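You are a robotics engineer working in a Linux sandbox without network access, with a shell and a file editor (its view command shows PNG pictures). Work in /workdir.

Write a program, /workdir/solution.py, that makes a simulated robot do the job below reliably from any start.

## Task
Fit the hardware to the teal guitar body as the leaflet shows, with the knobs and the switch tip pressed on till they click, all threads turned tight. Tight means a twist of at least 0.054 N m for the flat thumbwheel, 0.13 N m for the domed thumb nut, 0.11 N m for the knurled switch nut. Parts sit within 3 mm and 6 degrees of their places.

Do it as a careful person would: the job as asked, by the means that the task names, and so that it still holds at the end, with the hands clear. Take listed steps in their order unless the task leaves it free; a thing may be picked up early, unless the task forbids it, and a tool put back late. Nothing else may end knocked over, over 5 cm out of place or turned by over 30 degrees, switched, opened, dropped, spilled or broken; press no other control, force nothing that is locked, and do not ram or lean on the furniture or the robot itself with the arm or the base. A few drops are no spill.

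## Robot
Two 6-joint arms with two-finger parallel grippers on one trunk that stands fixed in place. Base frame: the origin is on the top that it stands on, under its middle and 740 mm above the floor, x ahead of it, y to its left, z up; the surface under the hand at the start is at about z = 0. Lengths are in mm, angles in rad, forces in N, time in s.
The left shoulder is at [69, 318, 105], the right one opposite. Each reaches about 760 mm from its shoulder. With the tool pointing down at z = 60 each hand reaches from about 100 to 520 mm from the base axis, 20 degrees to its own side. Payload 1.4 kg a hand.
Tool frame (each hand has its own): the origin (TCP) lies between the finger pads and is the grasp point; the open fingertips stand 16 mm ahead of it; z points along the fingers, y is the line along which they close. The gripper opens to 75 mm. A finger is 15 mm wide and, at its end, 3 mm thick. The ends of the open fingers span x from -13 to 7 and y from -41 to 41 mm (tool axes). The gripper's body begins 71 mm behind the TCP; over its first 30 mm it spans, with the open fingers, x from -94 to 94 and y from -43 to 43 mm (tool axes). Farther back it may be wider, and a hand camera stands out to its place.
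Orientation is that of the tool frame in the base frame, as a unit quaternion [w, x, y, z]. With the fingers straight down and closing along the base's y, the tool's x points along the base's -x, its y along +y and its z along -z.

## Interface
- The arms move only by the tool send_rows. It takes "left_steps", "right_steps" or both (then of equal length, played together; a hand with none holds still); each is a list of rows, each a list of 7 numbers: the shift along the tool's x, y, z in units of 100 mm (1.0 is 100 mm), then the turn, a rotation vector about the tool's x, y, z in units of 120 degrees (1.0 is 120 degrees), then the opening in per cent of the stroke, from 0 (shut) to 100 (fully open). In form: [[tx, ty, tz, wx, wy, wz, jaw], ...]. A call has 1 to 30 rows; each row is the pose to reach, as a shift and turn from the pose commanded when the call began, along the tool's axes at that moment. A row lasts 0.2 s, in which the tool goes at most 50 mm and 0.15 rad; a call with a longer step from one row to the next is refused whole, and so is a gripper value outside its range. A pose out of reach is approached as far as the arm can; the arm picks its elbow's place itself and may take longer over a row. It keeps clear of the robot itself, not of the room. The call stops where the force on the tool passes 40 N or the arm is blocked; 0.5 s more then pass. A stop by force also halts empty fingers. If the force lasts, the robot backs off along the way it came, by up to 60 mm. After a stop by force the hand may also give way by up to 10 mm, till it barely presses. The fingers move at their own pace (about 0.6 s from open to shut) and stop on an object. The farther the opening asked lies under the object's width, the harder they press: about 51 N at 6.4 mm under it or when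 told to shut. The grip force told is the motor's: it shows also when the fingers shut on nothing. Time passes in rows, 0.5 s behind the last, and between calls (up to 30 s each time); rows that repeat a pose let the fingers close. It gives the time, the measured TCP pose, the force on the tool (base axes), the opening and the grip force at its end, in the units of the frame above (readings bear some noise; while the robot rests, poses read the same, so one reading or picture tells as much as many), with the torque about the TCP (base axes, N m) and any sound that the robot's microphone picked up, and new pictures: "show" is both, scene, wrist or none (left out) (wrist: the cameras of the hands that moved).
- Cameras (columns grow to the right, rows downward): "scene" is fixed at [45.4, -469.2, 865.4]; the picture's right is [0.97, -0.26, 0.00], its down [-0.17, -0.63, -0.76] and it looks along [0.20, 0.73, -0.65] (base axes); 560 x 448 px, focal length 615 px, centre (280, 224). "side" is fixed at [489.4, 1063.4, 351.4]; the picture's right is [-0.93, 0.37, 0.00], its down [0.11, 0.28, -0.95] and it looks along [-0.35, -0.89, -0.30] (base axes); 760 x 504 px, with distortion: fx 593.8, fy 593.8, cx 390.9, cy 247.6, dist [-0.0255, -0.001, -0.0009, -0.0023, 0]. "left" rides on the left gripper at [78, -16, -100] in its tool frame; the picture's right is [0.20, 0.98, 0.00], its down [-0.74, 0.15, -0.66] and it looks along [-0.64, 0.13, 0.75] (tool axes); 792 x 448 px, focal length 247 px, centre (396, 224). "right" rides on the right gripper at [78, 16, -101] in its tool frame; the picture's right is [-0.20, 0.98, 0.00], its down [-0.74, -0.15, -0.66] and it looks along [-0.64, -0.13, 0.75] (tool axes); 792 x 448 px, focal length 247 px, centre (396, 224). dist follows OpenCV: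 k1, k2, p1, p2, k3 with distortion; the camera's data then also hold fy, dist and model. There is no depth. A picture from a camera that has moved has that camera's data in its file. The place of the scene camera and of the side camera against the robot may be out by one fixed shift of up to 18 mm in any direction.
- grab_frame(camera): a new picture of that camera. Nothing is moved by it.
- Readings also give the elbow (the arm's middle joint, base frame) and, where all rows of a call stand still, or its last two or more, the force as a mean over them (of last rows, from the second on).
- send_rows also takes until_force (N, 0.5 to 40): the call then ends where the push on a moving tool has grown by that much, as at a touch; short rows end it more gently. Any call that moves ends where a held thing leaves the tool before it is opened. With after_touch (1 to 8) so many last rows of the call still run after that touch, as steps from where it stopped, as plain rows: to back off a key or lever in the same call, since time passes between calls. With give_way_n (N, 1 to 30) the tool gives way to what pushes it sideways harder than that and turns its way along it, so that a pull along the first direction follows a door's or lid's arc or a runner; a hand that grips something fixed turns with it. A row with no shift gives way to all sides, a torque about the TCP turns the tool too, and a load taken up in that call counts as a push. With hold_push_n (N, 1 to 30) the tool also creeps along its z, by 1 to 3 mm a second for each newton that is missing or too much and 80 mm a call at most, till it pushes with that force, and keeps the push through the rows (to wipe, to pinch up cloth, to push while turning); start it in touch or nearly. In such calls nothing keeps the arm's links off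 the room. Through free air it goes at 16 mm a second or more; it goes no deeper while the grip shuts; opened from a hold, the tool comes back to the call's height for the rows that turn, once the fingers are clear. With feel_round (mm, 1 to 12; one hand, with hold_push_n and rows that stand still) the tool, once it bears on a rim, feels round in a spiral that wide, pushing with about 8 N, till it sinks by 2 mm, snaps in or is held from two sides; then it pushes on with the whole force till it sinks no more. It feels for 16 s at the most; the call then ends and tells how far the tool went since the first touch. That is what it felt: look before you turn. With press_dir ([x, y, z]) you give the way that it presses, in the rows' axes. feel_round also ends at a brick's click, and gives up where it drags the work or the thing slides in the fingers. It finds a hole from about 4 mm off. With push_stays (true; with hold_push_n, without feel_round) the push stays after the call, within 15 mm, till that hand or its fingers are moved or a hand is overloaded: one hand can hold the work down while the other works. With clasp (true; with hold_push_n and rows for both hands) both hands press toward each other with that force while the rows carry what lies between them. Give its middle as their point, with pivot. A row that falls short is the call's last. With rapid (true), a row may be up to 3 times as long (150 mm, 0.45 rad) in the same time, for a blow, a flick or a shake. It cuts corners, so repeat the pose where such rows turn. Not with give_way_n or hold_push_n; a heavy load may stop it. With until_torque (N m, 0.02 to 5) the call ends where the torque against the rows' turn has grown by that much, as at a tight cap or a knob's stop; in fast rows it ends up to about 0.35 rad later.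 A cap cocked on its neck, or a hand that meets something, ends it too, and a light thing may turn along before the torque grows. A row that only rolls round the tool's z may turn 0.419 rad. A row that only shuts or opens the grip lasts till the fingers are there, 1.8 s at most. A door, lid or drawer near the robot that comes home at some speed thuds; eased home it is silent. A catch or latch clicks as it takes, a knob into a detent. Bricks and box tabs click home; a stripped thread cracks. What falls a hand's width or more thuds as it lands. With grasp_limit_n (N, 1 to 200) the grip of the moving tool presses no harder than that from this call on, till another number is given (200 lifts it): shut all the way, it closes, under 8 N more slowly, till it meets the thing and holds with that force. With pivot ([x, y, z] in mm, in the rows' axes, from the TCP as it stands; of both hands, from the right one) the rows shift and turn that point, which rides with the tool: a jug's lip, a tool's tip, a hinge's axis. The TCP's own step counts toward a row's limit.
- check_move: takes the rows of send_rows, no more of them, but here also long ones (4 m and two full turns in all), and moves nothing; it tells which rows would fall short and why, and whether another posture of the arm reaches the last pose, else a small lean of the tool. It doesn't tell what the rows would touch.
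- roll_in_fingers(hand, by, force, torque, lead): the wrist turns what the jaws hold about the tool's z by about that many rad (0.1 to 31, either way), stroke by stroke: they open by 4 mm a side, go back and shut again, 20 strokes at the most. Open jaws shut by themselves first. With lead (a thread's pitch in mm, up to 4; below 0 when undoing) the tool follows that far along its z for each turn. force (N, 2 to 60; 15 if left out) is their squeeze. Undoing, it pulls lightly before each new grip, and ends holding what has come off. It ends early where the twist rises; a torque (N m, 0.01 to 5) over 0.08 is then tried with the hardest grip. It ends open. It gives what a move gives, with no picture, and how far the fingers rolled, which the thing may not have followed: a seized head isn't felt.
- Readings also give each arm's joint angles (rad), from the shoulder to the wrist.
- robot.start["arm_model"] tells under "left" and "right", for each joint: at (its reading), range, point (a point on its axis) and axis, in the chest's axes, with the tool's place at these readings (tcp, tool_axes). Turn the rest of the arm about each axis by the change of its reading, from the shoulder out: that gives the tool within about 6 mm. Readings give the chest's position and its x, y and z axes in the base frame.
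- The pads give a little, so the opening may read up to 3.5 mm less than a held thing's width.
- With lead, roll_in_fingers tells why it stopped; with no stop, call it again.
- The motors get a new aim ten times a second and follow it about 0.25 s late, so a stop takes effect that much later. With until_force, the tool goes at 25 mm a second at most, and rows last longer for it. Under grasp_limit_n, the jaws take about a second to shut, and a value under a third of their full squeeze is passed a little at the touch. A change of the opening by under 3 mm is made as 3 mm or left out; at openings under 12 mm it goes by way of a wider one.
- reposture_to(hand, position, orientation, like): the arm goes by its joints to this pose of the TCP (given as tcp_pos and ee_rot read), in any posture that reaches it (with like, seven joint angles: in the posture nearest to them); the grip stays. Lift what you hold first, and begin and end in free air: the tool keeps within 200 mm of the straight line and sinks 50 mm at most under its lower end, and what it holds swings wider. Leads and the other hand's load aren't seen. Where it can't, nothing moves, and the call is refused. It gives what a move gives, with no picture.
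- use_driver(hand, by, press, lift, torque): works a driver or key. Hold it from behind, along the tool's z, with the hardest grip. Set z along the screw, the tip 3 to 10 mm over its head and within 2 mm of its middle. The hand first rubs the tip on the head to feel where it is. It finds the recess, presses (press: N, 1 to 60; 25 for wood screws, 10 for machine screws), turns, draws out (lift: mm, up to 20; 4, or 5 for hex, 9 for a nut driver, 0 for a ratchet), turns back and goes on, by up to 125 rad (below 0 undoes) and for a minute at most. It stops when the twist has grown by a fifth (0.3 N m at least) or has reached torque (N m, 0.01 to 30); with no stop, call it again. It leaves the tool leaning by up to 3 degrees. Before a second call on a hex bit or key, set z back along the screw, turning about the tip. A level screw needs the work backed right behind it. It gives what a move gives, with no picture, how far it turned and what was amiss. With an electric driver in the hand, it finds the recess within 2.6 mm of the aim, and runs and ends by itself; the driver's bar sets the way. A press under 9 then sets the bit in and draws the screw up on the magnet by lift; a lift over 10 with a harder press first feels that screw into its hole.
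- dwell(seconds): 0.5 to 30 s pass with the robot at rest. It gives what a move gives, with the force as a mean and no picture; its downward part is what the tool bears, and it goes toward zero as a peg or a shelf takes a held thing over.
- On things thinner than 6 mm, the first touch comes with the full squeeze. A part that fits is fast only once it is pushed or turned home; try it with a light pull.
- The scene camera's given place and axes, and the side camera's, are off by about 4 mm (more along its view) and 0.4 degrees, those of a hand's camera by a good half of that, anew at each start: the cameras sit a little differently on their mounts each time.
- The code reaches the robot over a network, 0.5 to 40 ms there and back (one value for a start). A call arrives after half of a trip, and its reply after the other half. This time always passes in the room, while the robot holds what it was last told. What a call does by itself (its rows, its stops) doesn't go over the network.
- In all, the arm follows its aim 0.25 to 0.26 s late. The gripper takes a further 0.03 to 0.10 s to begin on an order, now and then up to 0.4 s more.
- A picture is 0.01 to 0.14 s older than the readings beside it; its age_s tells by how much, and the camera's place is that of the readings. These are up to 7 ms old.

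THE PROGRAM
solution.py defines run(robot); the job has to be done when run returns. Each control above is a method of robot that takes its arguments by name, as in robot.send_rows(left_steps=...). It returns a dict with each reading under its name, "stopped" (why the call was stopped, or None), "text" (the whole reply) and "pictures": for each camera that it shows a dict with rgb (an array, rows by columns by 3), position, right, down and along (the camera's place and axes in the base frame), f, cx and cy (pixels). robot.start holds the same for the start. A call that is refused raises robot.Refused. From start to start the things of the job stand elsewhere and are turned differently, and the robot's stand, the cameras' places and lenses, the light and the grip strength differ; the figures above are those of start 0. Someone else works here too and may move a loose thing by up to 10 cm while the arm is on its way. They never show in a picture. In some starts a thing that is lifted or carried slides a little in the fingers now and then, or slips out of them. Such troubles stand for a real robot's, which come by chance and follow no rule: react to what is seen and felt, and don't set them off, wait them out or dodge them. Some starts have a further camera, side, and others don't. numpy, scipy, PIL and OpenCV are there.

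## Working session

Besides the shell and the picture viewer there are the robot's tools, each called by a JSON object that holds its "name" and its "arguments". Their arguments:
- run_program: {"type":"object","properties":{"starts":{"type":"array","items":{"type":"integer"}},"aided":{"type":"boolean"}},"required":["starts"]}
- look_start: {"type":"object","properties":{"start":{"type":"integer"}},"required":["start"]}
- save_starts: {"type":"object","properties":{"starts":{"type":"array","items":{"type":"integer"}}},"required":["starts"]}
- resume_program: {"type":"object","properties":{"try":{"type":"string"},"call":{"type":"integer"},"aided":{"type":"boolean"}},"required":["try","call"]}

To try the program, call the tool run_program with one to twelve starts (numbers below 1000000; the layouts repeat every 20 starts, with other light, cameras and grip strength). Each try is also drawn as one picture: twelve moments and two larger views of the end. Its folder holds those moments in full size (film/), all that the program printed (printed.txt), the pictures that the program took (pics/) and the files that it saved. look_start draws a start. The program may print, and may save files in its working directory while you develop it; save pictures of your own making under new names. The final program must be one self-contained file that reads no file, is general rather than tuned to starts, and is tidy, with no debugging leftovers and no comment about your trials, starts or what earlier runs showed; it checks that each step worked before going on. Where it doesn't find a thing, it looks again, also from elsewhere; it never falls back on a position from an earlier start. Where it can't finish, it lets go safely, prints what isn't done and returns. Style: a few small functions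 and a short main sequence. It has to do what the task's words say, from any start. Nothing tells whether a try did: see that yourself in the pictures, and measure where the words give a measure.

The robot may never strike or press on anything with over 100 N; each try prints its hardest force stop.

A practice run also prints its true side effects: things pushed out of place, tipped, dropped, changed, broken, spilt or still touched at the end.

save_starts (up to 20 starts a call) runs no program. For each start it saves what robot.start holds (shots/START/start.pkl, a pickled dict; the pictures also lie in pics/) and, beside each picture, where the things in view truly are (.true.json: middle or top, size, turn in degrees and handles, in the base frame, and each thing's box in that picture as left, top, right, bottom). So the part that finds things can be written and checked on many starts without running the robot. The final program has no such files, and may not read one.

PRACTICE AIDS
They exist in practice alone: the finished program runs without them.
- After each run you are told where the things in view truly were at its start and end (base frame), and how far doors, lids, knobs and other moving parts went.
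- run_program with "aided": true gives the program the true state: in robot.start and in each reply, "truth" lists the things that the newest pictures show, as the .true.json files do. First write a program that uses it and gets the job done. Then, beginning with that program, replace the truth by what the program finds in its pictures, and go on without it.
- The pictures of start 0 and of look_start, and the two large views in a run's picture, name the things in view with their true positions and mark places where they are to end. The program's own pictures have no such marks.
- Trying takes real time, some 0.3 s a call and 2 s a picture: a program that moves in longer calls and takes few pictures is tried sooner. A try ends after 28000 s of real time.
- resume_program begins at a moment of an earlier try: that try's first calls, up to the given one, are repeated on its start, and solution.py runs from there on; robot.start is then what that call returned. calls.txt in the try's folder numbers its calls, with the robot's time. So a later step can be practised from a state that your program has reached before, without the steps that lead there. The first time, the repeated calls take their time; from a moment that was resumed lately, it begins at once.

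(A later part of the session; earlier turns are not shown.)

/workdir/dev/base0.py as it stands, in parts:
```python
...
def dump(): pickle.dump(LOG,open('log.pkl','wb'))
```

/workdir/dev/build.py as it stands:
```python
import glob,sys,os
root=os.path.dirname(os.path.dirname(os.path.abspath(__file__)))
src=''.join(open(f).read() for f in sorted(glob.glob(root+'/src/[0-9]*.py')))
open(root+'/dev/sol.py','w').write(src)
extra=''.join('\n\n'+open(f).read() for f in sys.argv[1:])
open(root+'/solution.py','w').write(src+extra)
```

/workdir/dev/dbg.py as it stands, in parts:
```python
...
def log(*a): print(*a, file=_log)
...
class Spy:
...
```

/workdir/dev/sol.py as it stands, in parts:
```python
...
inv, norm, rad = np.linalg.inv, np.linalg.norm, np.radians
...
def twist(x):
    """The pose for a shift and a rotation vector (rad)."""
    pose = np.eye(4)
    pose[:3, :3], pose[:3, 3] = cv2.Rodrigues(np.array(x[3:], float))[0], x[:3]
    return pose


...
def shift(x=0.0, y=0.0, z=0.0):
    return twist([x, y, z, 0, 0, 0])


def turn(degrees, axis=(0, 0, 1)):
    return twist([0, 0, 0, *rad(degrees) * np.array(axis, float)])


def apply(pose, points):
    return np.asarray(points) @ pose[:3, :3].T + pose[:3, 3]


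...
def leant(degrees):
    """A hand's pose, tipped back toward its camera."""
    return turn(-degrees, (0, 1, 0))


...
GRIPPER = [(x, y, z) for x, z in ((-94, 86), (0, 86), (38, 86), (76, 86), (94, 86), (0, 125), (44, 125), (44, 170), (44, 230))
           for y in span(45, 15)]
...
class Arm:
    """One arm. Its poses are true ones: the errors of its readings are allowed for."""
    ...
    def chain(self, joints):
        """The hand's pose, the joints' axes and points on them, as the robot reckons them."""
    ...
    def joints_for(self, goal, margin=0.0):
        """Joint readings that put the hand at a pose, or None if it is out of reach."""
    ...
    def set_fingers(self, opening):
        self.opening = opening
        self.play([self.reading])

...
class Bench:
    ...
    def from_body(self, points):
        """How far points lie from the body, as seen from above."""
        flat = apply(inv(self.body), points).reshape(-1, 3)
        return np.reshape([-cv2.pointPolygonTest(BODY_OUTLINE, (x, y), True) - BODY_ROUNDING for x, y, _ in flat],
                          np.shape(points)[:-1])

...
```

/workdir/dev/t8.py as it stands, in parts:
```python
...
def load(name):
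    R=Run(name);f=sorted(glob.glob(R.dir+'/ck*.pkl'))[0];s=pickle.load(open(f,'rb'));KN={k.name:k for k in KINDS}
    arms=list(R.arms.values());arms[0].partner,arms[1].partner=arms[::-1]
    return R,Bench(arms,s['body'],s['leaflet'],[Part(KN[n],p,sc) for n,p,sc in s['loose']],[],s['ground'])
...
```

View /workdir/start0/pics/000_scene.png

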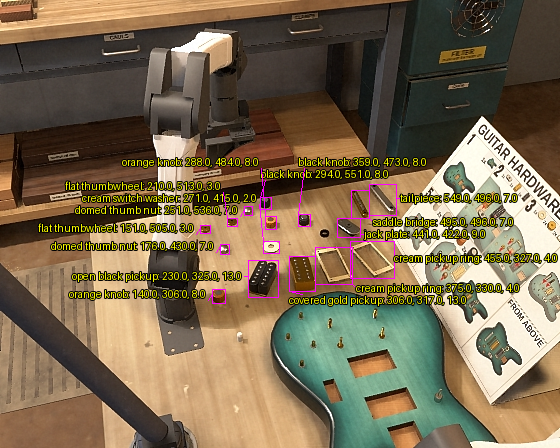

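```bash
cd /workdir/dev; cat > e_self.py <<'E'
def run(robot):
    robot = Spy(robot)
    arms = [Arm(robot, 'left'), Arm(robot, 'right')]
    arms[0].partner, arms[1].partner = arms[::-1]
    arm = arms[0]; out = []
    arm.set_fingers(38)
    for lean, aside in ((0,0),(12,0),(24,0),(36,0),(-20,0),(-36,0),(0,35),(0,60),(0,-35),(0,-60)):
        for z in (0, 35, 70, 110):
            row = []
            for roll in (-110,-80,-40,0,40,80,110):
                rs = [r for r in np.arange(420, 90, -12.)]
                J = [arm.joints_for(shift(*arm.foot, z) @ turn(20) @ shift(r) @ turn(roll) @ turn(aside,(1,0,0)) @ leant(lean)) for r in rs]
                ok = [k for k, j in enumerate(J) if j is not None]
                if not ok: row.append('   --   '); continue
                route = [J[k] for k in ok]
                rows = arm.rows(arm.reading, [arm.chain(j)[0] for j in route])
                try: text = robot.check_move(left_steps=rows)['text']
                except robot.Refused as e: row.append(' refused'); continue
                short = re.search(r'short: row (\d+)', text)
                k = int(short[1]) - 1 if short else len(ok)
                row.append('%3d-%3d%s' % (rs[ok[0]], rs[ok[max(k-1,0)]], ('*' if 'meet' in text else '?') if short else ' '))
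                if short and k: out.append((lean, aside, z, roll, route[k-1], route[k], 'meet' in text))
            log(lean, aside, z, *row)
    pickle.dump(out, open('self.pkl', 'wb'))
E
python3 build.py dbg.py e_self.py
```

```text
(no output)
```

{"name": "run_program", "arguments": {"starts": [0]}}

```text
start 0: the program ran to its end; ended at 50 s after 239 calls; force stops 0; side effects: none; picture: runs/044_start0/film.png
truly, at the start (base frame, mm): open black pickup middle [230.0, 325.0, 13.0], turned -34.0 degrees; cream pickup ring middle [375.0, 330.0, 4.0], turned 0.0 degrees; covered gold pickup middle [306.0, 317.0, 13.0], turned -7.0 degrees; cream pickup ring middle [455.0, 327.0, 4.0], turned 12.0 degrees; saddle bridge middle [495.0, 496.0, 7.0], turned -2.0 degrees; tailpiece middle [549.0, 496.0, 7.0], turned 5.0 degrees; jack plate middle [441.0, 422.0, 9.0], turned -64.0 degrees; cream switch washer middle [271.0, 415.0, 2.0], turned -67.0 degrees; flat thumbwheel middle [151.0, 505.0, 3.0], turned -61.0 degrees; domed thumb nut middle [251.0, 536.0, 7.0], turned -86.0 degrees; flat thumbwheel middle [210.0, 513.0, 3.0], turned -62.0 degrees; domed thumb nut middle [176.0, 430.0, 7.0], turned -87.0 degrees; black knob middle [294.0, 551.0, 8.0], turned -86.0 degrees; black knob middle [359.0, 473.0, 8.0], turned -71.0 degrees; orange knob middle [288.0, 484.0, 8.0], turned -87.0 degrees; orange knob middle [140.0, 306.0, 8.0], turned -126.0 degrees
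truly, at the end (base frame, mm): open black pickup middle [230.0, 325.0, 13.0], turned -34.0 degrees; cream pickup ring middle [375.0, 330.0, 4.0], turned 0.0 degrees; covered gold pickup middle [306.0, 317.0, 13.0], turned -7.0 degrees; cream pickup ring middle [455.0, 327.0, 4.0], turned 12.0 degrees; saddle bridge middle [495.0, 496.0, 7.0], turned -2.0 degrees; tailpiece middle [549.0, 496.0, 7.0], turned 5.0 degrees; jack plate middle [441.0, 422.0, 9.0], turned -64.0 degrees; cream switch washer middle [271.0, 415.0, 2.0], turned -67.0 degrees; flat thumbwheel middle [151.0, 505.0, 3.0], turned -61.0 degrees; domed thumb nut middle [251.0, 536.0, 7.0], turned -86.0 degrees; flat thumbwheel middle [210.0, 513.0, 3.0], turned -62.0 degrees; domed thumb nut middle [176.0, 430.0, 7.0], turned -87.0 degrees; black knob middle [294.0, 551.0, 8.0], turned -86.0 degrees; black knob middle [359.0, 473.0, 8.0], turned -71.0 degrees; orange knob middle [288.0, 484.0, 8.0], turned -87.0 degrees; orange knob middle [140.0, 306.0, 8.0], turned -126.0 degrees
```

```bash
cd /workdir/runs; grep -v cpu 044_start0/log.txt
```

```text
  #1 t=1.0 rows l n=1  z=113.3 Fz=0.4 gap=38.2 
0 0 0 420-120* 420-108* 420-144* 420-168* 420- 96  420-120* 420-120*
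0 0 35 420-120* 420-120* 420-132* 420-156* 420- 96  420-120* 420-120*
0 0 70 420-108* 420-108* 420- 96  420-120* 420- 96  420-108* 420-108*
0 0 110 420-120  408- 96  384- 96  384- 96  384- 96  408- 96  420-120 
12 0 0 420-120* 420-108* 420-156* 420-192* 420-108* 420-120* 420-120*
12 0 35 420-120* 420-120* 420-132* 420-180* 420-108* 420-120* 420-120*
12 0 70 420-108* 420-108* 420-108* 420-156* 420-108* 420-108* 420-108*
12 0 110 384-144  420-108  420- 96  420- 96  420- 96  420-108  384-144 
24 0 0 420-300  420-120* 420-132* 420-204* 420-120* 420-120* 420-300 
24 0 35 420-300  420-120* 420-144* 420-216* 420-132* 420-120* 420-300 
24 0 70 396-300  420-108* 420-120* 420-192* 420-108* 420-108* 396-300 
24 0 110 300-300  420-132  420- 96  420-144* 420- 96  420-132  300-300 
36 0 0    --    420-120  420-204* 420-204* 420-132* 420-120     --   
36 0 35    --    420-120  420-132* 420-228* 420-132* 420-120     --   
36 0 70    --    420-120  420-132* 420-228* 420-120* 420-120     --   
36 0 110    --    420-168  420-108  420-192* 420-108  420-168     --   
-20 0 0 420-108* 420- 96  384-120* 348-120* 384- 96  420-108* 420-144*
-20 0 35 420-120* 420-108* 348-108* 312-108* 348- 96  420-108* 420-120*
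-20 0 70 420-108* 420- 96  312- 96  276- 96  312- 96  420-420? 420-108*
-20 0 110 420-120  372-108  216-120     --    216-120  372-372? 420-420?
-36 0 0 420- 96  420- 96  288- 96  252- 96  288- 96  420-420? 420-144*
-36 0 35 420-120* 408- 96  252- 96  216- 96  252- 96  408-408? 420-420?
-36 0 70 420-108* 372- 96  192- 96  144- 96  192-192? 372-372? 420-420?
-36 0 110 420-132  300-156     --       --       --    300-300? 420-420?
0 35 0 420-204* 420-156* 420-204* 420- 96  312- 96  264- 96  288-288?
0 35 35 420-180* 420-144* 420-204* 420- 96  276- 96  216- 96  228- 96 
0 35 70 420-168* 420-144* 420-192* 396- 96  204- 96     --       --   
0 35 110 420-144* 420-120  420-156* 348-132     --       --       --   
0 60 0 420-336  420-300? 420-192* 372- 96  156- 96  120- 96  132-132?
0 60 35 420-312  420-264? 420-216* 324- 96     --       --       --   
0 60 70 420-240* 420-180* 420-216* 216-168     --       --       --   
0 60 110 420-192  420-168* 420-216*    --       --       --       --   
0 -35 0 288- 96  264- 96  312- 96  420-144* 420-180* 420-156* 420-204*
0 -35 35 228- 96  216- 96  276- 96  420-144* 420-168* 420-156* 420-180*
0 -35 70    --       --    204- 96  396-108* 420-144* 420-156* 420-168*
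0 -35 110    --       --       --    348-348? 420-132* 420-120  420-132*
0 -60 0 132- 96  120- 96  156- 96  372- 96  420-204* 420-300? 420-336 
0 -60 35    --       --       --    324-324? 420-204* 420-264? 420-312 
0 -60 70    --       --       --    216-216? 420-204* 420-180* 420-240*
0 -60 110    --       --       --       --    420-192* 420-156  420-192 
```

```bash
cd /workdir/runs; sed -n '131,430p' /tmp/043.txt | cut -c1-170 | grep -v "^RESULT.*ok" | grep -v "in the way" | head -220
```

```text
    set down [110.3   74.91   3.35  -0.58   0.27 120.04]
    set down [127.98  59.9    8.69  -0.57  -0.01  -0.31]
KNOCK bridge
TROUBLE the left hand stopped in row 9 (left hand): the arm was blocked (forearm on something outside); the commanded pose is now the measured one
TROUBLE the left hand stopped in row 9 (left hand): the arm was blocked (forearm on something outside); the commanded pose is now the measured one
    set down [269.49 163.07  25.58  56.47 -18.59 -27.32]
ROUND bridge views 280 284 seen (0, array([268.85, 162.67]), 0.83) truth [('saddle bridge', [281.0, 161.0, 7.0], 0)]
    set down [ 131.91   60.68    2.72    0.06   -0.07 -150.06]
KNOCK switch tip
ROUND switch tip views 313 317 seen (0, array([171.7 , -49.48]), 0.8) truth []
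TROUBLE the switch tip is no longer where it was
    set down [111.04  98.5    7.3  -37.4   63.82  52.22]
ROUND switch tip views 322 326 seen (90, array([118.21, 103.2 ]), 0.9) truth []
    set down [192.22  41.49   3.82  -0.43  -0.6  179.8 ]
ROUND switch tip views 329 333 seen (90, array([191.99,  42.23]), 0.9) truth []
    set down [190.92  40.1   15.23   0.44 -70.14   0.19]
    set down [ 189.78   42.34   16.28  103.28    0.32 -146.88]
ROUND switch tip views 338 342 seen (0, array([179.74,  42.  ]), 0.89) truth []
    set down [109.56 101.16   4.77  -0.12  -0.35 179.55]
KNOCK domed nut
    set down [110.79  97.57  11.01 -36.8   63.74  51.99]
ROUND domed nut views 379 383 seen (180, array([123.84, 115.26]), 0.71) truth []
    set down [189.02  42.74  15.32 -88.36  22.96 126.15]
ROUND domed nut views 387 391 seen (180, array([193.84,  46.49]), 0.89) truth []
    set down [189.93  42.51  11.58 -88.07  23.21 126.12]
ROUND domed nut views 394 398 seen (180, array([194.04,  40.14]), 0.88) truth []
    set down [187.34  40.66  11.22 -88.05  23.29 126.04]
ROUND domed nut views 401 405 seen (180, array([193.77,  38.91]), 0.9) truth []
    set down [187.13  40.7   11.12 -88.02  23.43 125.99]
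ROUND domed nut views 408 412 seen (180, array([193.38,  39.13]), 0.89) truth []
    set down [187.18  41.08  11.12 -87.83  23.51 126.08]
ROUND domed nut views 416 420 seen (180, array([193.3 ,  41.83]), 0.9) truth []
    set down [186.06  41.14  13.86 -88.06  23.51 125.98]
ROUND domed nut views 423 427 seen (180, array([192.15,  42.25]), 0.9) truth []
TROUBLE the domed nut is not ready to be taken
    set down [186.41  40.5   13.68 -88.31  24.09 126.28]
ROUND domed nut views 430 434 seen (180, array([191.46,  39.89]), 0.89) truth []
    set down [187.15  39.84  12.79 -87.9   23.35 126.34]
ROUND domed nut views 437 441 seen (180, array([192.5 ,  39.93]), 0.89) truth []
    set down [187.4   39.96  13.89 -87.99  23.41 126.17]
ROUND domed nut views 444 448 seen (180, array([192.9 ,  37.59]), 0.9) truth []
    set down [187.89  41.08  10.66 -88.02  23.12 126.23]
ROUND domed nut views 451 455 seen (180, array([195.55,  40.98]), 0.9) truth []
TROUBLE the domed nut is not ready to be taken
    set down [187.82  40.71  15.12 -88.67  23.71 126.07]
ROUND domed nut views 458 462 seen (180, array([191.51,  40.26]), 0.88) truth []
KNOCK orange knob
    set down [148.59 117.61  13.58  -0.09  70.05  -0.06]
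ROUND orange knob views 473 477 seen (90, array([163.05, 135.76]), 0.94) truth []
    set down [ 150.01  118.58    8.98  -72.27  -41.46 -101.58]
ROUND orange knob views 481 485 seen (180, array([161.64, 129.43]), 0.96) truth []
ROUND orange knob views 491 495 seen (180, array([162.26, 128.83]), 0.94) truth []
TROUBLE the fingers do not get round the orange knob
    set down [150.46 118.06  11.33 -36.6   63.43  52.82]
ROUND orange knob views 498 502 seen (90, array([160.03, 129.08]), 0.91) truth []
    set down [ 150.92  119.38   10.18  -71.55  -41.47 -101.89]
ROUND orange knob views 505 509 seen (180, array([159.19, 128.74]), 0.96) truth []
    set down [154.48 120.61  11.75 -37.    63.43  52.46]
ROUND orange knob views 512 516 seen (90, array([160.9 , 131.57]), 0.91) truth []
    set down [ 149.38  118.03   10.27  -71.74  -41.36 -101.8 ]
ROUND orange knob views 519 523 seen (180, array([160.19, 130.59]), 0.95) truth []
TROUBLE the orange knob is not ready to be taken
    set down [152.3  118.13  11.01 -37.08  63.65  52.2 ]
== 043_start116
KNOCK gold pickup
    set down [109.91 100.04   4.36   0.07  -0.44 -60.22]
ROUND gold pickup views 44 48 seen (0, array([110.84, 101.75]), 0.91) truth [('covered gold pickup', [112.0, 103.0, 13.0], 0)]
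TROUBLE still upright
    set down [ 311.86  278.36   15.52   22.26  -83.33 -128.21]
ROUND gold pickup views 51 55 seen (90, array([298.09, 298.53]), 0.89) truth [('open black pickup', [218.0, 329.0, 13.0], 0), ('cream pickup ring', [392.0, 322.0, 4.0], 0
    set down [ 110.28   77.47    9.94   -0.05  -72.51 -164.33]
ROUND gold pickup views 58 62 seen (180, array([111.7 , 103.49]), 0.97) truth [('covered gold pickup', [113.0, 105.0, 13.0], 180)]
    set down [ 314.08  277.08   14.86   22.09  -83.68 -127.57]
ROUND gold pickup views 65 69 seen (90, array([302.29, 302.76]), 0.91) truth [('open black pickup', [218.0, 329.0, 13.0], 0), ('cream pickup ring', [392.0, 322.0, 4.0], 0
    set down [ 110.04   75.26   13.72   15.96  -62.32 -138.04]
ROUND gold pickup views 72 76 seen (180, array([103.53,  91.71]), 0.96) truth []
    set down [ 311.91  277.92   15.75   22.13  -83.27 -127.88]
ROUND gold pickup views 79 83 seen (90, array([300.51, 302.39]), 0.87) truth [('open black pickup', [218.0, 329.0, 13.0], 0), ('cream pickup ring', [392.0, 322.0, 4.0], 0
TROUBLE the gold pickup is not ready to be taken
    set down [108.41  76.29  10.11   0.31  73.36 164.2 ]
ROUND gold pickup views 86 90 seen (0, array([109.54, 103.82]), 0.91) truth [('covered gold pickup', [110.0, 106.0, 13.0], 0)]
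    set down [150.6   -2.14   3.88  -0.64  -0.14   0.11]
ROUND washer views 111 115 seen (0, array([152.03,  -0.88]), 0.96) truth [('cream switch washer', [154.0, 0.0, 2.0], 0)]
TROUBLE the fingers missed the washer
    set down [148.5    1.6    4.14  -0.48  -0.21   0.17]
    set down [110.51  98.94   3.46   0.31  -0.46 -60.45]
KNOCK bridge
    set down [ 273.71  276.02    4.63   20.24  -78.09 -130.18]
ROUND bridge views 206 210 seen (90, array([267.15, 287.28]), 0.83) truth [('saddle bridge', [269.0, 289.0, 7.0], 90)]
    set down [350.05 381.81   6.88  57.11  -0.2   -0.37]
ROUND bridge views 213 217 seen (0, array([348.42, 378.2 ]), 0.94) truth [('saddle bridge', [347.0, 380.0, 7.0], 0)]
KNOCK switch tip
    set down [272.03 298.38   3.64 -89.04  23.62 125.77]
ROUND switch tip views 229 233 seen (90, array([265.15, 300.56]), 0.93) truth []
    set down [149.39  -1.29   5.12   0.06  -0.38 -90.13]
ROUND switch tip views 236 240 seen (90, array([151.3 ,  -1.59]), 0.92) truth []
    set down [149.96 -56.31  12.32  18.91 -69.3   25.85]
ROUND switch tip views 243 247 seen (90, array([167.25, -53.55]), 0.93) truth []
    set down [ 150.02  -57.47   11.79   88.95   24.14 -125.71]
ROUND switch tip views 250 254 seen (0, array([143.9 , -63.05]), 0.9) truth []
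KNOCK domed nut
    set down [268.4  300.33   8.14 -53.7   54.16  77.51]
ROUND domed nut views 286 290 seen None truth [('domed thumb nut', [263.0, 321.0, 9.0], 127)]
ROUND domed nut views 309 313 seen (0, array([262.97, 319.22]), 0.53) truth [('domed thumb nut', [263.0, 321.0, 9.0], 127)]
TROUBLE the domed nut is no longer where it was
TROUBLE the domed nut slid in the fingers
    set down [148.69 120.83   2.66  -0.4   -0.01 179.57]
ROUND domed nut views 318 322 seen None truth [('domed thumb nut', [148.0, 122.0, 9.0], 127)]
TROUBLE the domed nut is no longer where it was
ROUND domed nut views 324 328 seen (0, array([190.64, 497.01]), 0.58) truth []
TROUBLE the domed nut is no longer where it was
RESULT domed nut LOST the domed nut is no longer where it was
KNOCK orange knob
    set down [210.82 440.73  16.17  18.68  68.17 -26.36]
ROUND orange knob views 343 347 seen (180, array([239.62, 428.06]), 0.96) truth [('black knob', [187.0, 503.0, 8.0], 0), ('black knob', [264.0, 493.0, 8.0], 0), ('orange 
    set down [ 148.    120.57   17.7    72.18   41.2  -102.4 ]
ROUND orange knob views 351 355 seen (90, array([135.88, 107.81]), 0.87) truth [('orange knob', [235.0, 91.0, 52.0], 0), ('orange knob', [136.0, 110.0, 12.0], 90)]
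    set down [150.46   1.71   2.35   0.39   0.07   0.22]
ROUND orange knob views 358 362 seen (90, array([150.56,   1.67]), 0.91) truth [('orange knob', [235.0, 91.0, 52.0], 0), ('orange knob', [152.0, 2.0, 12.0], 90)]
    set down [150.61 121.77  19.46   0.27  -0.07   0.14]
ROUND orange knob views 365 369 seen (180, array([175.23, 121.21]), 0.96) truth []
    set down [211.09 441.32   9.49 -88.43  23.72 125.78]
ROUND orange knob views 372 376 seen (90, array([199.48, 448.28]), 0.89) truth [('black knob', [187.0, 503.0, 8.0], 0), ('black knob', [264.0, 493.0, 8.0], 0), ('orange k
TROUBLE the orange knob is not ready to be taken
    set down [209.08 441.14   8.02 -18.02 -68.2  -25.64]
ROUND orange knob views 379 383 seen (180, array([197.55, 447.68]), 0.96) truth [('black knob', [187.0, 503.0, 8.0], 0), ('black knob', [264.0, 493.0, 8.0], 0), ('orange 
    set down [211.64 440.91   9.55 -88.23  23.69 125.89]
ROUND orange knob views 387 391 seen (180, array([224.48, 439.16]), 0.97) truth []
    set down [211.59 441.86   9.45 -88.56  23.05 126.04]
ROUND orange knob views 394 398 seen (90, array([198.37, 447.57]), 0.88) truth [('black knob', [187.0, 503.0, 8.0], 0), ('black knob', [264.0, 493.0, 8.0], 0), ('orange k
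    set down [210.42 439.83   7.39 -18.15 -68.45 -26.05]
ROUND orange knob views 401 405 seen (180, array([199.23, 447.48]), 0.96) truth []
TROUBLE the orange knob is not ready to be taken
    set down [211.08 441.36   9.99 -88.32  23.88 125.9 ]
ROUND orange knob views 409 413 seen (90, array([198.24, 448.14]), 0.89) truth [('black knob', [187.0, 503.0, 8.0], 0), ('black knob', [264.0, 493.0, 8.0], 0), ('orange k
    set down [210.43 439.79   7.51 -18.03 -68.45 -25.35]
ROUND orange knob views 416 420 seen (180, array([197.83, 449.47]), 0.96) truth [('black knob', [187.0, 503.0, 8.0], 0), ('black knob', [264.0, 493.0, 8.0], 0), ('orange 
    set down [210.91 441.21   9.53 -88.47  23.74 125.85]
ROUND orange knob views 423 427 seen (90, array([200.42, 451.19]), 0.89) truth [('black knob', [187.0, 503.0, 8.0], 0), ('black knob', [264.0, 493.0, 8.0], 0), ('orange k
    set down [212.89 439.36   6.85 -18.39 -68.65 -25.75]
ROUND orange knob views 430 434 seen (180, array([202.18, 448.62]), 0.96) truth []
TROUBLE the orange knob is not ready to be taken
    set down [ 145.96  118.     13.21   71.76   41.63 -102.59]
KNOCK black knob
    set down [210.53 441.18  15.25  54.87  55.29 -77.66]
ROUND black knob views 452 456 seen (180, array([204.05, 406.68]), 0.92) truth []
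    set down [209.39 440.85  12.67  37.13  63.36 -52.17]
ROUND black knob views 459 463 seen (180, array([198.21, 451.84]), 0.94) truth [('black knob', [198.0, 451.0, 8.0], 180)]
    set down [209.99 441.49  12.36  36.82  63.57 -52.19]
ROUND black knob views 467 471 seen (180, array([198.48, 452.1 ]), 0.94) truth []
== 043_start133
ROUND jack plate views 32 36 seen (0, array([385.78, 457.64]), 0.92) truth [('jack plate', [356.0, 470.0, 9.0], 0)]
TROUBLE the jack plate is no longer where it was
KNOCK gold pickup
    set down [193.95 -17.68  22.6   51.87 -51.74 -78.9 ]
ROUND gold pickup views 47 51 seen (90, array([172.51, -15.18]), 0.93) truth [('covered gold pickup', [169.0, -8.0, 19.0], 90)]
    set down [ 270.4   295.74    8.15   28.37  -50.07 -111.95]
ROUND gold pickup views 54 58 seen (0, array([249.54, 304.8 ]), 0.9) truth [('open black pickup', [148.0, 227.0, 13.0], 0), ('covered gold pickup', [229.0, 311.0, 13.0], 
    set down [149.96   0.6    5.61  -0.12  -0.25   0.14]
    set down [152.08  -3.3    4.68  -0.54  -0.34  -0.03]
    set down [149.42  -0.54   5.36  -0.39  -0.37 -60.13]
    set down [148.42  -0.86   4.11  -0.58  -0.02  -0.03]
ROUND tailpiece views 161 165 seen (0, array([625.86, 448.64]), 0.95) truth [('tailpiece', [592.0, 473.0, 7.0], 0)]
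TROUBLE the tailpiece is no longer where it was
    set down [110.15 100.09   8.33  -0.1   -0.14  30.17]
KNOCK bridge
    set down [369.84 404.35  10.86  61.42 -16.09 -26.19]
ROUND bridge views 179 183 seen (0, array([376.62, 417.91]), 0.96) truth [('saddle bridge', [349.0, 430.0, 7.0], 0)]
TROUBLE still upright
    set down [ 286.56  276.09    4.62   20.13  -78.45 -130.48]
ROUND bridge views 186 190 seen (90, array([281.13, 287.12]), 0.83) truth [('saddle bridge', [261.0, 295.0, 7.0], 90)]
    set down [ 150.81   24.65   13.06   20.48  -71.77 -135.05]
ROUND bridge views 193 197 seen (0, array([147.25,  39.59]), 0.88) truth [('saddle bridge', [138.0, 46.0, 7.0], 0)]
KNOCK switch tip
    set down [151.39 123.13   8.75 -18.03 -68.98 -26.23]
ROUND switch tip views 208 212 seen (90, array([146.66, 129.74]), 0.94) truth []
    set down [149.1   -0.81   4.31  -0.43  -0.1    0.03]
ROUND switch tip views 215 219 seen (90, array([151.29,   1.9 ]), 0.91) truth []
    set down [149.96  -1.18   3.74  -0.28  -0.22   0.26]
ROUND switch tip views 222 226 seen (90, array([150.1 ,   0.85]), 0.89) truth []
    set down [149.57  -2.15   4.08  -0.75  -0.26   0.26]
ROUND switch tip views 229 233 seen (90, array([149.34,   0.31]), 0.9) truth []
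    set down [150.41   0.56   3.93  -0.53  -0.19   0.26]
ROUND switch tip views 236 240 seen (90, array([151.59,   3.11]), 0.9) truth []
TROUBLE the switch tip is not ready to be taken
    set down [149.36  -1.34   3.96  -0.54  -0.24   0.14]
ROUND switch tip views 243 247 seen (90, array([150.26,   2.73]), 0.89) truth []
    set down [149.95   0.16   3.86  -0.45  -0.09   0.14]
ROUND switch tip views 250 254 seen (90, array([151.09,   1.91]), 0.89) truth []
    set down [150.06  -0.12   3.79  -0.48  -0.17   0.14]
ROUND switch tip views 257 261 seen (90, array([149.52,   2.49]), 0.92) truth []
    set down [149.59  -1.5    4.1   -0.64  -0.31  -0.03]
ROUND switch tip views 264 268 seen (90, array([149.46,  -0.01]), 0.92) truth []
TROUBLE the switch tip is not ready to be taken
    set down [150.05 -59.28   2.12   0.3   -0.26  30.13]
ROUND switch tip views 271 275 seen (90, array([150.83, -59.54]), 0.93) truth []
    set down [ 150.86  -57.07   11.87   89.09   24.6  -125.59]
ROUND switch tip views 278 282 seen (0, array([143.64, -63.23]), 0.9) truth []
KNOCK domed nut
    set down [ 150.78  119.37   10.86  103.64   -0.39 -147.14]
ROUND domed nut views 314 318 seen (0, array([132.59, 121.77]), 0.77) truth [('domed thumb nut', [119.0, 125.0, 7.0], 180)]
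TROUBLE still upright
    set down [ 148.97  122.09    8.61   72.13   41.26 -102.21]
ROUND domed nut views 322 326 seen (180, array([155.  , 130.32]), 0.89) truth [('domed thumb nut', [141.0, 135.0, 7.0], 180)]
    set down [ 149.29  119.87   13.41 -103.07    0.39  147.01]
ROUND domed nut views 330 334 seen (180, array([156.47, 126.79]), 0.91) truth [('domed thumb nut', [143.0, 131.0, 7.0], 180)]
    set down [ 148.76  122.27   13.22 -102.96   -0.13  146.79]
ROUND domed nut views 338 342 seen (180, array([156.52, 126.75]), 0.93) truth [('domed thumb nut', [142.0, 132.0, 7.0], 180)]
    set down [ 150.68  121.7     9.82 -103.28   -0.05  146.68]
ROUND domed nut views 346 350 seen (180, array([160.11, 127.04]), 0.93) truth [('domed thumb nut', [145.0, 132.0, 7.0], 180)]
    set down [ 149.55  120.38   12.81 -103.2    -0.05  147.4 ]
ROUND domed nut views 354 358 seen None truth [('domed thumb nut', [129.0, 130.0, 9.0], 90)]
TROUBLE the domed nut is not ready to be taken
ROUND domed nut views 378 382 seen None truth [('domed thumb nut', [132.0, 121.0, 9.0], 90)]
TROUBLE the fingers missed the domed nut
ROUND domed nut views 384 388 seen None truth []
TROUBLE the domed nut is no longer where it was
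ROUND domed nut views 390 394 seen None truth []
TROUBLE the domed nut is no longer where it was
RESULT domed nut LOST the domed nut is no longer where it was
```

```bash
cd /workdir/runs; cat ../dev/e_drop.py | head -60; grep -hE "^(DROP|FELL|LANDED|RESULT)" 039_*/log.txt | cut -c1-200 | head -40
```

```text
# experiment: let every part fall once while it is carried, and see what the recovery makes of it
import random
_armed = [None]; _dropped = set(); _step = [None]
_play, _take, _look_round = Arm.play, take, look_round
def play(self, waypoints, step=47, **options):
    if self.load and _armed[0] and not options:
        poses = [self.reading]
        for w in waypoints: poses += line(poses[-1], w, step, 0.14)
        poses = poses[:30]
        high = [k for k, p in enumerate(poses) if k and p[2, 3] > 95]
        if high and (_armed[0] == 'rise' or len(high) >= 3):
            k = high[0] if _armed[0] == 'rise' else min(random.choice(high), random.choice(high)) if random.random() < 0.5 else random.choice(high)
            rows = self.rows(poses[0], poses[1:k + 2] + ([] if k + 1 < len(poses) else [poses[-1]]))
            rows[-1][6] = min(100, (self.load.kind.size[1] + 16) / 0.75)
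            log('DROP', self.load.kind.name, _armed[0], 'row', k, 'of', len(poses) - 1, 'part', show(self.hand_at(self.joints) @ self.load.pose))
            _armed[0] = None; _dropped.add(_step[0])
            self.reply = self.robot.send_rows(**{self.side + '_steps': rows})
            log('DROPPED at', show(self.hand @ self.load.pose), 'tilt %.0f' % tilt(self.hand @ self.load.pose))
            raise Trouble('the held thing left the tool')
    return _play(self, waypoints, step, **options)
Arm.play = play
def take(bench, arm, part, hand, height=0):
    _take(bench, arm, part, hand, height)
    direct = traceback.extract_stack()[-2].line.count('kind.grip')
    if _step[0] not in _dropped and (direct or random.random() < 0.5) and _step[0] in DROPS:
        _armed[0] = 'rise' if random.random() < 0.3 else 'swing'
def look_round(bench, arm, kind):
    spot = arm.hand[:2, 3]
    _look_round(bench, arm, kind)
    for t in _truth[0] or []:
        if norm(np.array(t['centre'][:2]) - spot) < 130 and (t['tilt'] > 3 or sorted(t['size'][:2]) and abs(max(t['size']) - max(kind.size)) < 3):
            log('TRUTH', t['name'], t['centre'], 'tilt', t['tilt'], t['foot_top_z'], 'in body', apply(inv(bench.body), t['centre']))
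def run(robot):
    robot = Spy(robot)
    random.seed(int(sum(robot.start['left_tcp_pos']) * 10) + SEED)
    arms = [Arm(robot, 'left'), Arm(robot, 'right')]
    arms[0].partner, arms[1].partner = arms[::-1]
    try:
        bench = persist(lambda: set_up(arms), 2)
        for k, step in enumerate(LEAFLET):
            checkpoint(bench, step); _step[0] = k
            try:
                persist(lambda: do_step(bench, step), 7)
                log('RESULT', k, step.kind.name, 'ok', k in _dropped)
            except Lost as reason:
                log('RESULT', k, step.kind.name, 'LOST', reason)
                if not is_on(bench, step): bench.fitted.append(Part(step.kind, step.pose(step.seat)))
            _armed[0] = None
        withdraw(arms, bench)
    except Exception: log(traceback.format_exc()); print('CRASH')
DROP jack plate swing row 4 of 11 part [440.09 419.33  99.92   0.39   0.33 114.69]
DROPPED at [419.72 209.94 101.03   0.01  -0.26 103.  ] tilt 0
RESULT 0 jack plate ok True
DROP gold pickup rise row 2 of 2 part [307.82 317.32  29.     0.18   0.09  82.86]
DROPPED at [307.11 316.89  93.72   0.2    0.13  82.8 ] tilt 0
RESULT 1 gold pickup ok True
DROP black pickup swing row 4 of 12 part [228.79 402.98  94.91  -0.06  -0.01  55.56]
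DROPPED at [374.98 252.13 114.16  -1.76  -4.28  26.94] tilt 5
RESULT 2 black pickup LOST the black pickup was not found
DROP washer swing row 11 of 11 part [269.06 415.33 109.41   0.11   0.73  26.66]
DROPPED at [378.3    9.58 115.02  -9.01  -2.    71.32] tilt 9
RESULT 3 washer ok True
DROP thumbwheel swing row 12 of 12 part [150.59 506.82 108.52   0.03   1.    71.98]
DROPPED at [307.47 108.83 116.05  -0.66  -0.33  59.66] tilt 1
RESULT 4 thumbwheel LOST the thumbwheel does not get tight
DROP thumbwheel rise row 2 of 2 part [207.55 514.55  32.48   0.46   1.03  41.61]
DROPPED at [209.44 513.55 108.85   0.09   0.51  41.21] tilt 1
RESULT 5 thumbwheel ok True
DROP ring swing row 10 of 14 part [370.55 341.37 108.7    0.41   0.4   96.2 ]
DROPPED at [367.48 113.53 115.08   0.19  -0.61  16.68] tilt 1
RESULT 6 ring ok True
DROP ring rise row 2 of 2 part [453.81 325.07  36.6    1.1    0.66 101.24]
DROPPED at [453.69 324.69 110.03  -3.1   -2.3  101.27] tilt 3
RESULT 7 ring ok True
DROP switch nut swing row 5 of 13 part [388.63 422.11 109.22   0.02   0.81  17.61]
DROPPED at [364.02 173.65 114.88  -0.16  -0.06   9.82] tilt 0
RESULT 8 switch nut ok True
DROP tailpiece rise row 2 of 2 part [ 244.24  379.42   31.03   -0.83    0.55 -147.82]
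DROPPED at [ 246.12  378.94  110.37   -1.      0.22 -147.82] tilt 1
RESULT 9 tailpiece ok True
DROP bridge swing row 1 of 12 part [452.6  475.69 112.01  -2.8   -7.71  87.03]
DROPPED at [450.07 416.92 110.19  -4.4   -6.16 102.56] tilt 7
RESULT 10 bridge ok True
DROP switch tip swing row 1 of 18 part [203.04 161.45 110.26   0.21   0.16 -18.26]
DROPPED at [202.12 150.01 111.9    0.05   0.1  -33.27] tilt 0
RESULT 11 switch tip LOST the switch tip slid in the fingers
DROP domed nut swing row 6 of 9 part [187.97 450.66 111.11   0.65   0.33  56.57]
DROPPED at [318.7  200.77 112.92  -0.36  -0.3    6.32] tilt 0
RESULT 12 domed nut LOST the domed nut does not go on
DROP domed nut rise row 2 of 2 part [150.08 121.    32.83   0.26   0.6  -60.25]
```

```bash
cd /workdir/runs; for d in 039_* 040_*; do echo == $d; python3 - $d <<'P'
import sys,re
L=open(sys.argv[1]+'/log.txt').read().split('\n')
cur=None
for l in L:
    if l.startswith('DROP '): cur=[l.split(' row')[0][5:]]; first=True
    elif cur and l.startswith('TRUTH') and first:
        nm=cur[0].split()[-2][:4]
        if nm in l: cur.append(re.sub(r'\[[-\d., ]*\] in body.*','',l[6:]).split(' [',1)[1][:40])
    elif cur and l.startswith('TROUBLE') and len(cur)>1: first=False
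    elif cur and l.startswith('RESULT'):
        print(' | '.join(cur[:3]), '=>', 'ok' if ' ok' in l else l[l.index('LOST'):][:50]); cur=None
P
done 2>&1 | grep -v "=> ok" | cut -c1-200
```

```text
== 039_start100
black pickup swing => LOST the black pickup was not found
thumbwheel swing => LOST the thumbwheel does not get tight
switch tip swing => LOST the switch tip slid in the fingers
domed nut swing => LOST the domed nut does not go on
domed nut rise => LOST the domed nut does not go on
orange knob swing => LOST the orange knob is no longer where it was
black knob rise => LOST the black knob is no longer where it was
== 039_start105
jack plate swing | 405.0, 159.0, 12.0] tilt 67  => LOST the jack plate is no longer where it was
gold pickup rise | 279.0, 281.0, 19.0] tilt 90  => LOST the gold pickup was not found
tailpiece swing | 381.0, 197.0, 9.0] tilt 90  | 381.0, 197.0, 9.0] tilt 90  => LOST the tailpiece is no longer where it was
switch tip swing => LOST the switch tip is no longer where it was
domed nut rise | 221.0, 409.0, 9.0] tilt 90  => LOST the domed nut is no longer where it was
orange knob swing | 362.0, 212.0, 8.0] tilt 180  | 362.0, 212.0, 8.0] tilt 180  => LOST the orange knob is no longer where it was
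black knob swing => LOST the black knob is no longer where it was
== 039_start112
jack plate swing | 305.0, 46.0, 12.0] tilt 67  => LOST the jack plate is no longer where it was
black pickup swing | 163.0, 21.0, 19.0] tilt 90  => LOST the black pickup was not found
washer swing | 324.0, 209.0, 2.0] tilt 0  | 165.0, -3.0, 40.0] tilt 0  => LOST the washer is no longer where it was
ring rise | 399.0, 127.0, 4.0] tilt 0  | 463.0, 147.0, 4.0] tilt 0  => LOST the ring was not found
tailpiece rise | 566.0, 297.0, 9.0] tilt 90  => LOST the tailpiece is no longer where it was
bridge rise | 471.0, 263.0, 7.0] tilt 90  | 471.0, 263.0, 7.0] tilt 90  => LOST the bridge was not found
switch tip swing => LOST the switch tip slid in the fingers
domed nut swing => LOST the fingers do not get round the domed nut
orange knob swing | 381.0, 222.0, 8.0] tilt 0  | 264.0, 220.0, 8.0] tilt 180  => LOST the body is not seen clearly
orange knob swing => LOST the orange knob is no longer where it was
black knob rise => LOST the body is not seen clearly
black knob swing => LOST the body is not seen clearly
== 039_start73
black pickup swing | 91.0, 127.0, 13.0] tilt 180  => LOST the black pickup was not found
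ring swing | 365.0, 108.0, 54.0] tilt 12  | 365.0, 108.0, 54.0] tilt 12  => LOST the left hand stopped in row 4 (left hand): t
bridge swing => LOST the bridge was not found
domed nut swing | 317.0, 169.0, 50.0] tilt 0  => LOST the body is not seen clearly
domed nut rise | 104.0, 159.0, 7.0] tilt 0  => LOST the body is not seen clearly
orange knob swing | 310.0, 503.0, 8.0] tilt 0  | 180.0, 440.0, 8.0] tilt 180  => LOST the orange knob slid in the fingers
black knob swing => LOST the body is not seen clearly
black knob swing => LOST the body is not seen clearly
== 040_start100
== 040_start105
== 040_start112
== 040_start73
```

```bash
cd /workdir/runs; n=$(grep -n "forearm on" 043_start112/log.txt | head -1 | cut -d: -f1); sed -n "$((n-14)),$((n+22))p" 043_start112/log.txt | cut -c1-260; n=$(grep -n "passed its limit" 043_start104/log.txt | head -1 | cut -d: -f1); sed -n "$((n-22)),$((n+6))p" 043_start104/log.txt | cut -c1-260; head -c 600 043_start112/calls.txt; ls 043_start112/film
```

```text
  #1268 t=1526.9 rows l n=2  z=33.3 Fz=1.1 gap=27.3 
  #1269 t=1527.8 rows l n=2  z=22.9 Fz=0.7 gap=27.3 
  #1270 t=1529.3 rows l n=5 {'hold_push_n': 3} z=17.4 Fz=3.0 gap=27.3 
  [view 279]
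    part [467.32 264.6   -2.62   0.     0.   -63.13] like 0.65
    landed True [0.66 0.15]
  #1272 t=1530.4 rows l n=2  z=17.9 Fz=1.7 gap=27.3 
  #1273 t=1531.4 rows l n=2  z=21.5 Fz=-1.1 gap=27.3 
  #1274 t=1532.1 rows l n=1  z=22.7 Fz=0.4 gap=27.3 
  #1275 t=1533.0 rows l n=1  z=22.6 Fz=0.4 gap=12.9 
  #1276 t=1534.2 rows l n=3 {'hold_push_n': 3} z=22.3 Fz=1.9 gap=12.9 
  #1277 t=1535.1 rows l n=2  z=47.3 Fz=-3.3 gap=12.9 
  #1286 t=1538.2 rows l n=4  z=129.1 Fz=-3.8 gap=12.9 
  #1287 t=1541.0 rows l n=11  z=129.5 Fz=-0.5 gap=12.9 
  #1288 t=1543.3 rows l n=9  z=34.7 Fz=-1.2 gap=12.9 the left forearm leant on something, up to 39 N | stopped in row 9 (left hand): the arm was blocked (forearm on something outside)
TROUBLE the left hand stopped in row 9 (left hand): the arm was blocked (forearm on something outside); the commanded pose is now the measured one
  #1289 t=1544.0 rows l n=1  z=34.7 Fz=-0.4 gap=12.9 
  #1298 t=1547.8 rows l n=5  z=109.2 Fz=0.7 gap=12.9 
  #1299 t=1550.2 rows l n=9  z=128.7 Fz=-2.9 gap=12.9 
  #1300 t=1552.6 rows l n=9  z=33.5 Fz=0.7 gap=12.9 the left forearm leant on something, up to 14 N | stopped in row 9 (left hand): the arm was blocked (forearm on something outside)
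TROUBLE the left hand stopped in row 9 (left hand): the arm was blocked (forearm on something outside); the commanded pose is now the measured one
  #1301 t=1553.3 rows l n=1  z=33.6 Fz=0.6 gap=12.9 
  #1310 t=1557.0 rows l n=5  z=110.7 Fz=-0.8 gap=12.9 
  #1311 t=1559.4 rows l n=9  z=128.7 Fz=-0.9 gap=12.9 
  #1312 t=1561.8 rows l n=9  z=29.0 Fz=3.4 gap=12.9 the left forearm leant on something, up to 13 N
  #1313 t=1563.5 rows l n=6 {'hold_push_n': 3} z=28.9 Fz=4.0 gap=12.9 the left forearm leant on something, up to 12 N
    set down [269.49 163.07  25.58  56.47 -18.59 -27.32]
  #1314 t=1564.8 rows l n=1  z=28.4 Fz=0.2 gap=23.0 left hand out of reach, approached as far as the arm can: row 1 (row 1: the arm can't take that pose from this posture; short by 0.0 mm and 0.07 rad) | the left forearm leant on something, up to 10 N
  #1315 t=1565.6 rows l n=1  z=34.6 Fz=-0.5 gap=23.0 
  #1316 t=1568.2 rows l n=9  z=123.3 Fz=-0.7 gap=23.0 
  #1317 t=1569.3 rows l n=1  z=124.3 Fz=0.2 gap=74.9 
  #1318 t=1570.1 rows l n=1  z=126.7 Fz=-0.8 gap=74.9 
  [view 280]
  #1320 t=1573.0 rows l n=11  z=129.2 Fz=0.5 gap=74.9 
  [view 281]
  #1322 t=1575.8 rows l n=11  z=128.8 Fz=0.6 gap=74.9 
  [view 282]
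KNOCK orange knob
  #1732 t=1939.4 rows l n=2  z=121.1 Fz=-1.5 gap=32.6 
  #1733 t=1940.1 rows l n=1  z=121.0 Fz=0.1 gap=37.6 
  #1740 t=1942.9 rows l n=8  z=120.5 Fz=-3.0 gap=37.6 
  #1741 t=1945.0 rows l n=8  z=39.2 Fz=0.0 gap=37.6 
  [view 342]
    spot [ 224.82  304.07    0.25    0.      0.02 -180.  ] score 0.92 moved [6.76 1.41] 0
  #1743 t=1946.1 rows l n=2  z=32.4 Fz=0.4 gap=37.6 
  #1744 t=1947.1 rows l n=2  z=23.4 Fz=1.4 gap=37.6 
  #1745 t=1948.0 rows l n=2  z=14.3 Fz=0.8 gap=37.6 
  #1746 t=1949.6 rows l n=5 {'hold_push_n': 3} z=13.1 Fz=4.8 gap=37.6 
  [view 343]
    part [221.54 300.26   1.9    0.    -0.    65.08] like 0.92
    landed True [6.23 0.31]
  #1748 t=1950.5 rows l n=1  z=34.1 Fz=-1.6 gap=37.6 
  #1749 t=1951.2 rows l n=1  z=34.5 Fz=-0.7 gap=37.6 
  #1750 t=1952.2 rows l n=2  z=27.2 Fz=0.4 gap=37.6 
  #1751 t=1953.4 rows l n=3  z=15.5 Fz=-0.2 gap=37.6 
  #1752 t=1955.0 rows l n=5 {'hold_push_n': 3} z=13.6 Fz=4.5 gap=37.6 
  [view 344]
    part [221.72 300.16   2.03   0.    -0.    65.08] like 0.93
    landed True [ 2.21 -0.3 ]
  #1754 t=1956.0 rows l n=1  z=13.7 Fz=-0.2 gap=22.4 stopped in row 1 (left hand): the force on the tool passed its limit at 40 N (the readings are from after the stop)
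  #1755 t=1956.9 rows l n=1  z=13.7 Fz=0.9 gap=37.4 
  #1756 t=1957.9 rows l n=1  z=37.7 Fz=-1.1 gap=37.4 
  #1757 t=1959.2 rows l n=3  z=118.2 Fz=-0.6 gap=37.4 
  #1758 t=1960.1 rows l n=1  z=118.2 Fz=-0.9 gap=75.0 
  #1759 t=1962.3 rows l n=8  z=127.8 Fz=0.1 gap=75.0 
  [view 345]
1 0.9 s send_rows
2 2.8 s send_rows
3 2.8 s grab_frame
4 6.2 s send_rows
5 7.9 s send_rows
6 8.0 s grab_frame
7 11.8 s send_rows
8 11.9 s grab_frame
9 13.7 s send_rows
10 13.7 s grab_frame
11 15.6 s send_rows
12 15.6 s grab_frame
13 16.8 s send_rows
14 16.9 s grab_frame
15 18.7 s send_rows
16 18.7 s grab_frame
17 20.6 s send_rows
18 20.6 s grab_frame
19 28.3 s send_rows
20 33.7 s send_rows
21 33.7 s grab_frame
22 35.6 s send_rows
23 35.6 s grab_frame
24 37.7 s send_rows
25 37.7 s grab_frame
26 38.9 s send_rows
27 39.0 s grab_frame
28 40.9 s send_rows
29 40.9 s grab_frame
30 42.7 s send_rows
3100_0s.png
01_85s.png
02_223s.png
03_432s.png
04_735s.png
05_1004s.png
06_1526s.png
07_2084s.png
08_2564s.png
09_2993s.png
10_3676s.png
11_4189s.png
```

```bash
cd /workdir/dev; cat t8.py | head -30; python3 - <<'P'
import numpy as np
from t8 import *
b=load('043_start112'); b=b[0] if isinstance(b,tuple) else b
arm=b.arms[0]
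np.set_printoptions(precision=0,suppress=True)
print('body',b.body[:3,3])
part=twist([269.49,163.07,5,*rad([56.47,-18.59,-27.32])])
for roll in (0,180):
  hand=part@shift(z=5)@turn(roll)
  j=arm.joints_for(hand)
  if j is None: continue
  pose,axes,piv=arm.chain(j); print(np.degrees(j)); print(piv); print(apply(inv(pose),piv)); print(b.from_body(piv)); print(axes.round(2)*100)
P
```

```text
from rep import *
import collections
def load(name):
    R=Run(name);f=sorted(glob.glob(R.dir+'/ck*.pkl'))[0];s=pickle.load(open(f,'rb'));KN={k.name:k for k in KINDS}
    arms=list(R.arms.values());arms[0].partner,arms[1].partner=arms[::-1]
    return R,Bench(arms,s['body'],s['leaflet'],[Part(KN[n],p,sc) for n,p,sc in s['loose']],[],s['ground'])
if __name__=='__main__':
  for name in ['041_start100','041_start105','038_start104','038_start112','038_start116','038_start133']:
    R,b=load(name);arm=b.arms[0]
    for kind in (FALLEN[1],FALLEN[2],FALLEN[6]):
        c=collections.Counter();held=shift(z=-kind.grip)
        spots=free_spots(b,kind,(arm,arm));ok=[]
        for pose in spots:
          for flip in (0,180):
            hand=pose@kind.on_edge()@inv(turn(flip)@held)
            room=b.room(hand,opening_for(kind));ik=all(arm.joints_for(poised(hand,h) if h else hand,0.04) is not None for h in(0,HOVER))
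            c[flip,room>10,ik]+=1
        print(name,kind.name,kind.tipped,len(spots),{k:v for k,v in sorted(c.items()) if k[1] or k[2]})Traceback (most recent call last):
  File "<stdin>", line 4, in <module>
KeyError: 0
```

View /workdir/runs/043_start112/film/06_1526s.png

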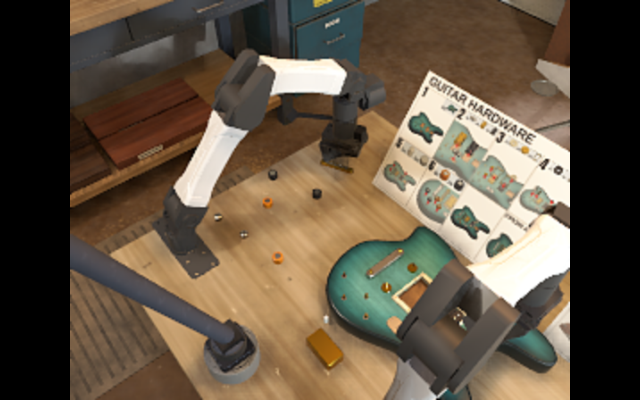

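```bash
cd /workdir/dev; python3 - <<'P'
import numpy as np
from t8 import *
R,b=load('043_start112')
arm=b.arms[0]
np.set_printoptions(precision=0,suppress=True)
print('body',b.body[:3,3])
part=twist([269.49,163.07,5,*rad([56.47,-18.59,-27.32])])
for roll in (0,180):
  hand=part@shift(z=5)@turn(roll)
  j=arm.joints_for(hand)
  if j is None: continue
  pose,axes,piv=arm.chain(j); print(np.degrees(j)); print(piv); print(apply(inv(pose),piv)); print(b.from_body(piv)); print(axes.round(2)*100)
  print(apply(hand,GRIPPER)[:,2].min())
print(np.degrees(arm.limits))
P
```

```text
body [ 333. -135.   44.]
[ 61.  37. 104.  74. 138.  49.]
[[ 60. 300.  64.]
 [ 70. 282. 105.]
 [146. 144. 317.]
 [244. -32. 165.]
 [239. -23.  82.]
 [240.  29.  85.]]
[[-249.   83.   30.]
 [-228.  110.   60.]
 [ -74.  231.  237.]
 [  86.   36.  231.]
 [  70.  -30.  181.]
 [  44.    0.  146.]]
[334. 314. 156. -44. -34.  11.]
[[   0.    0. -100.]
 [  87.   49.    0.]
 [  87.   49.   -0.]
 [  87.   49.   -0.]
 [  40.  -72.  -57.]
 [ -46.  -70.   55.]]
9.169213267635861
[[-148.  173.]
 [ -88.  118.]
 [  32.  175.]
 [ -88.   88.]
 [   2.  178.]
 [-118.  118.]]
```

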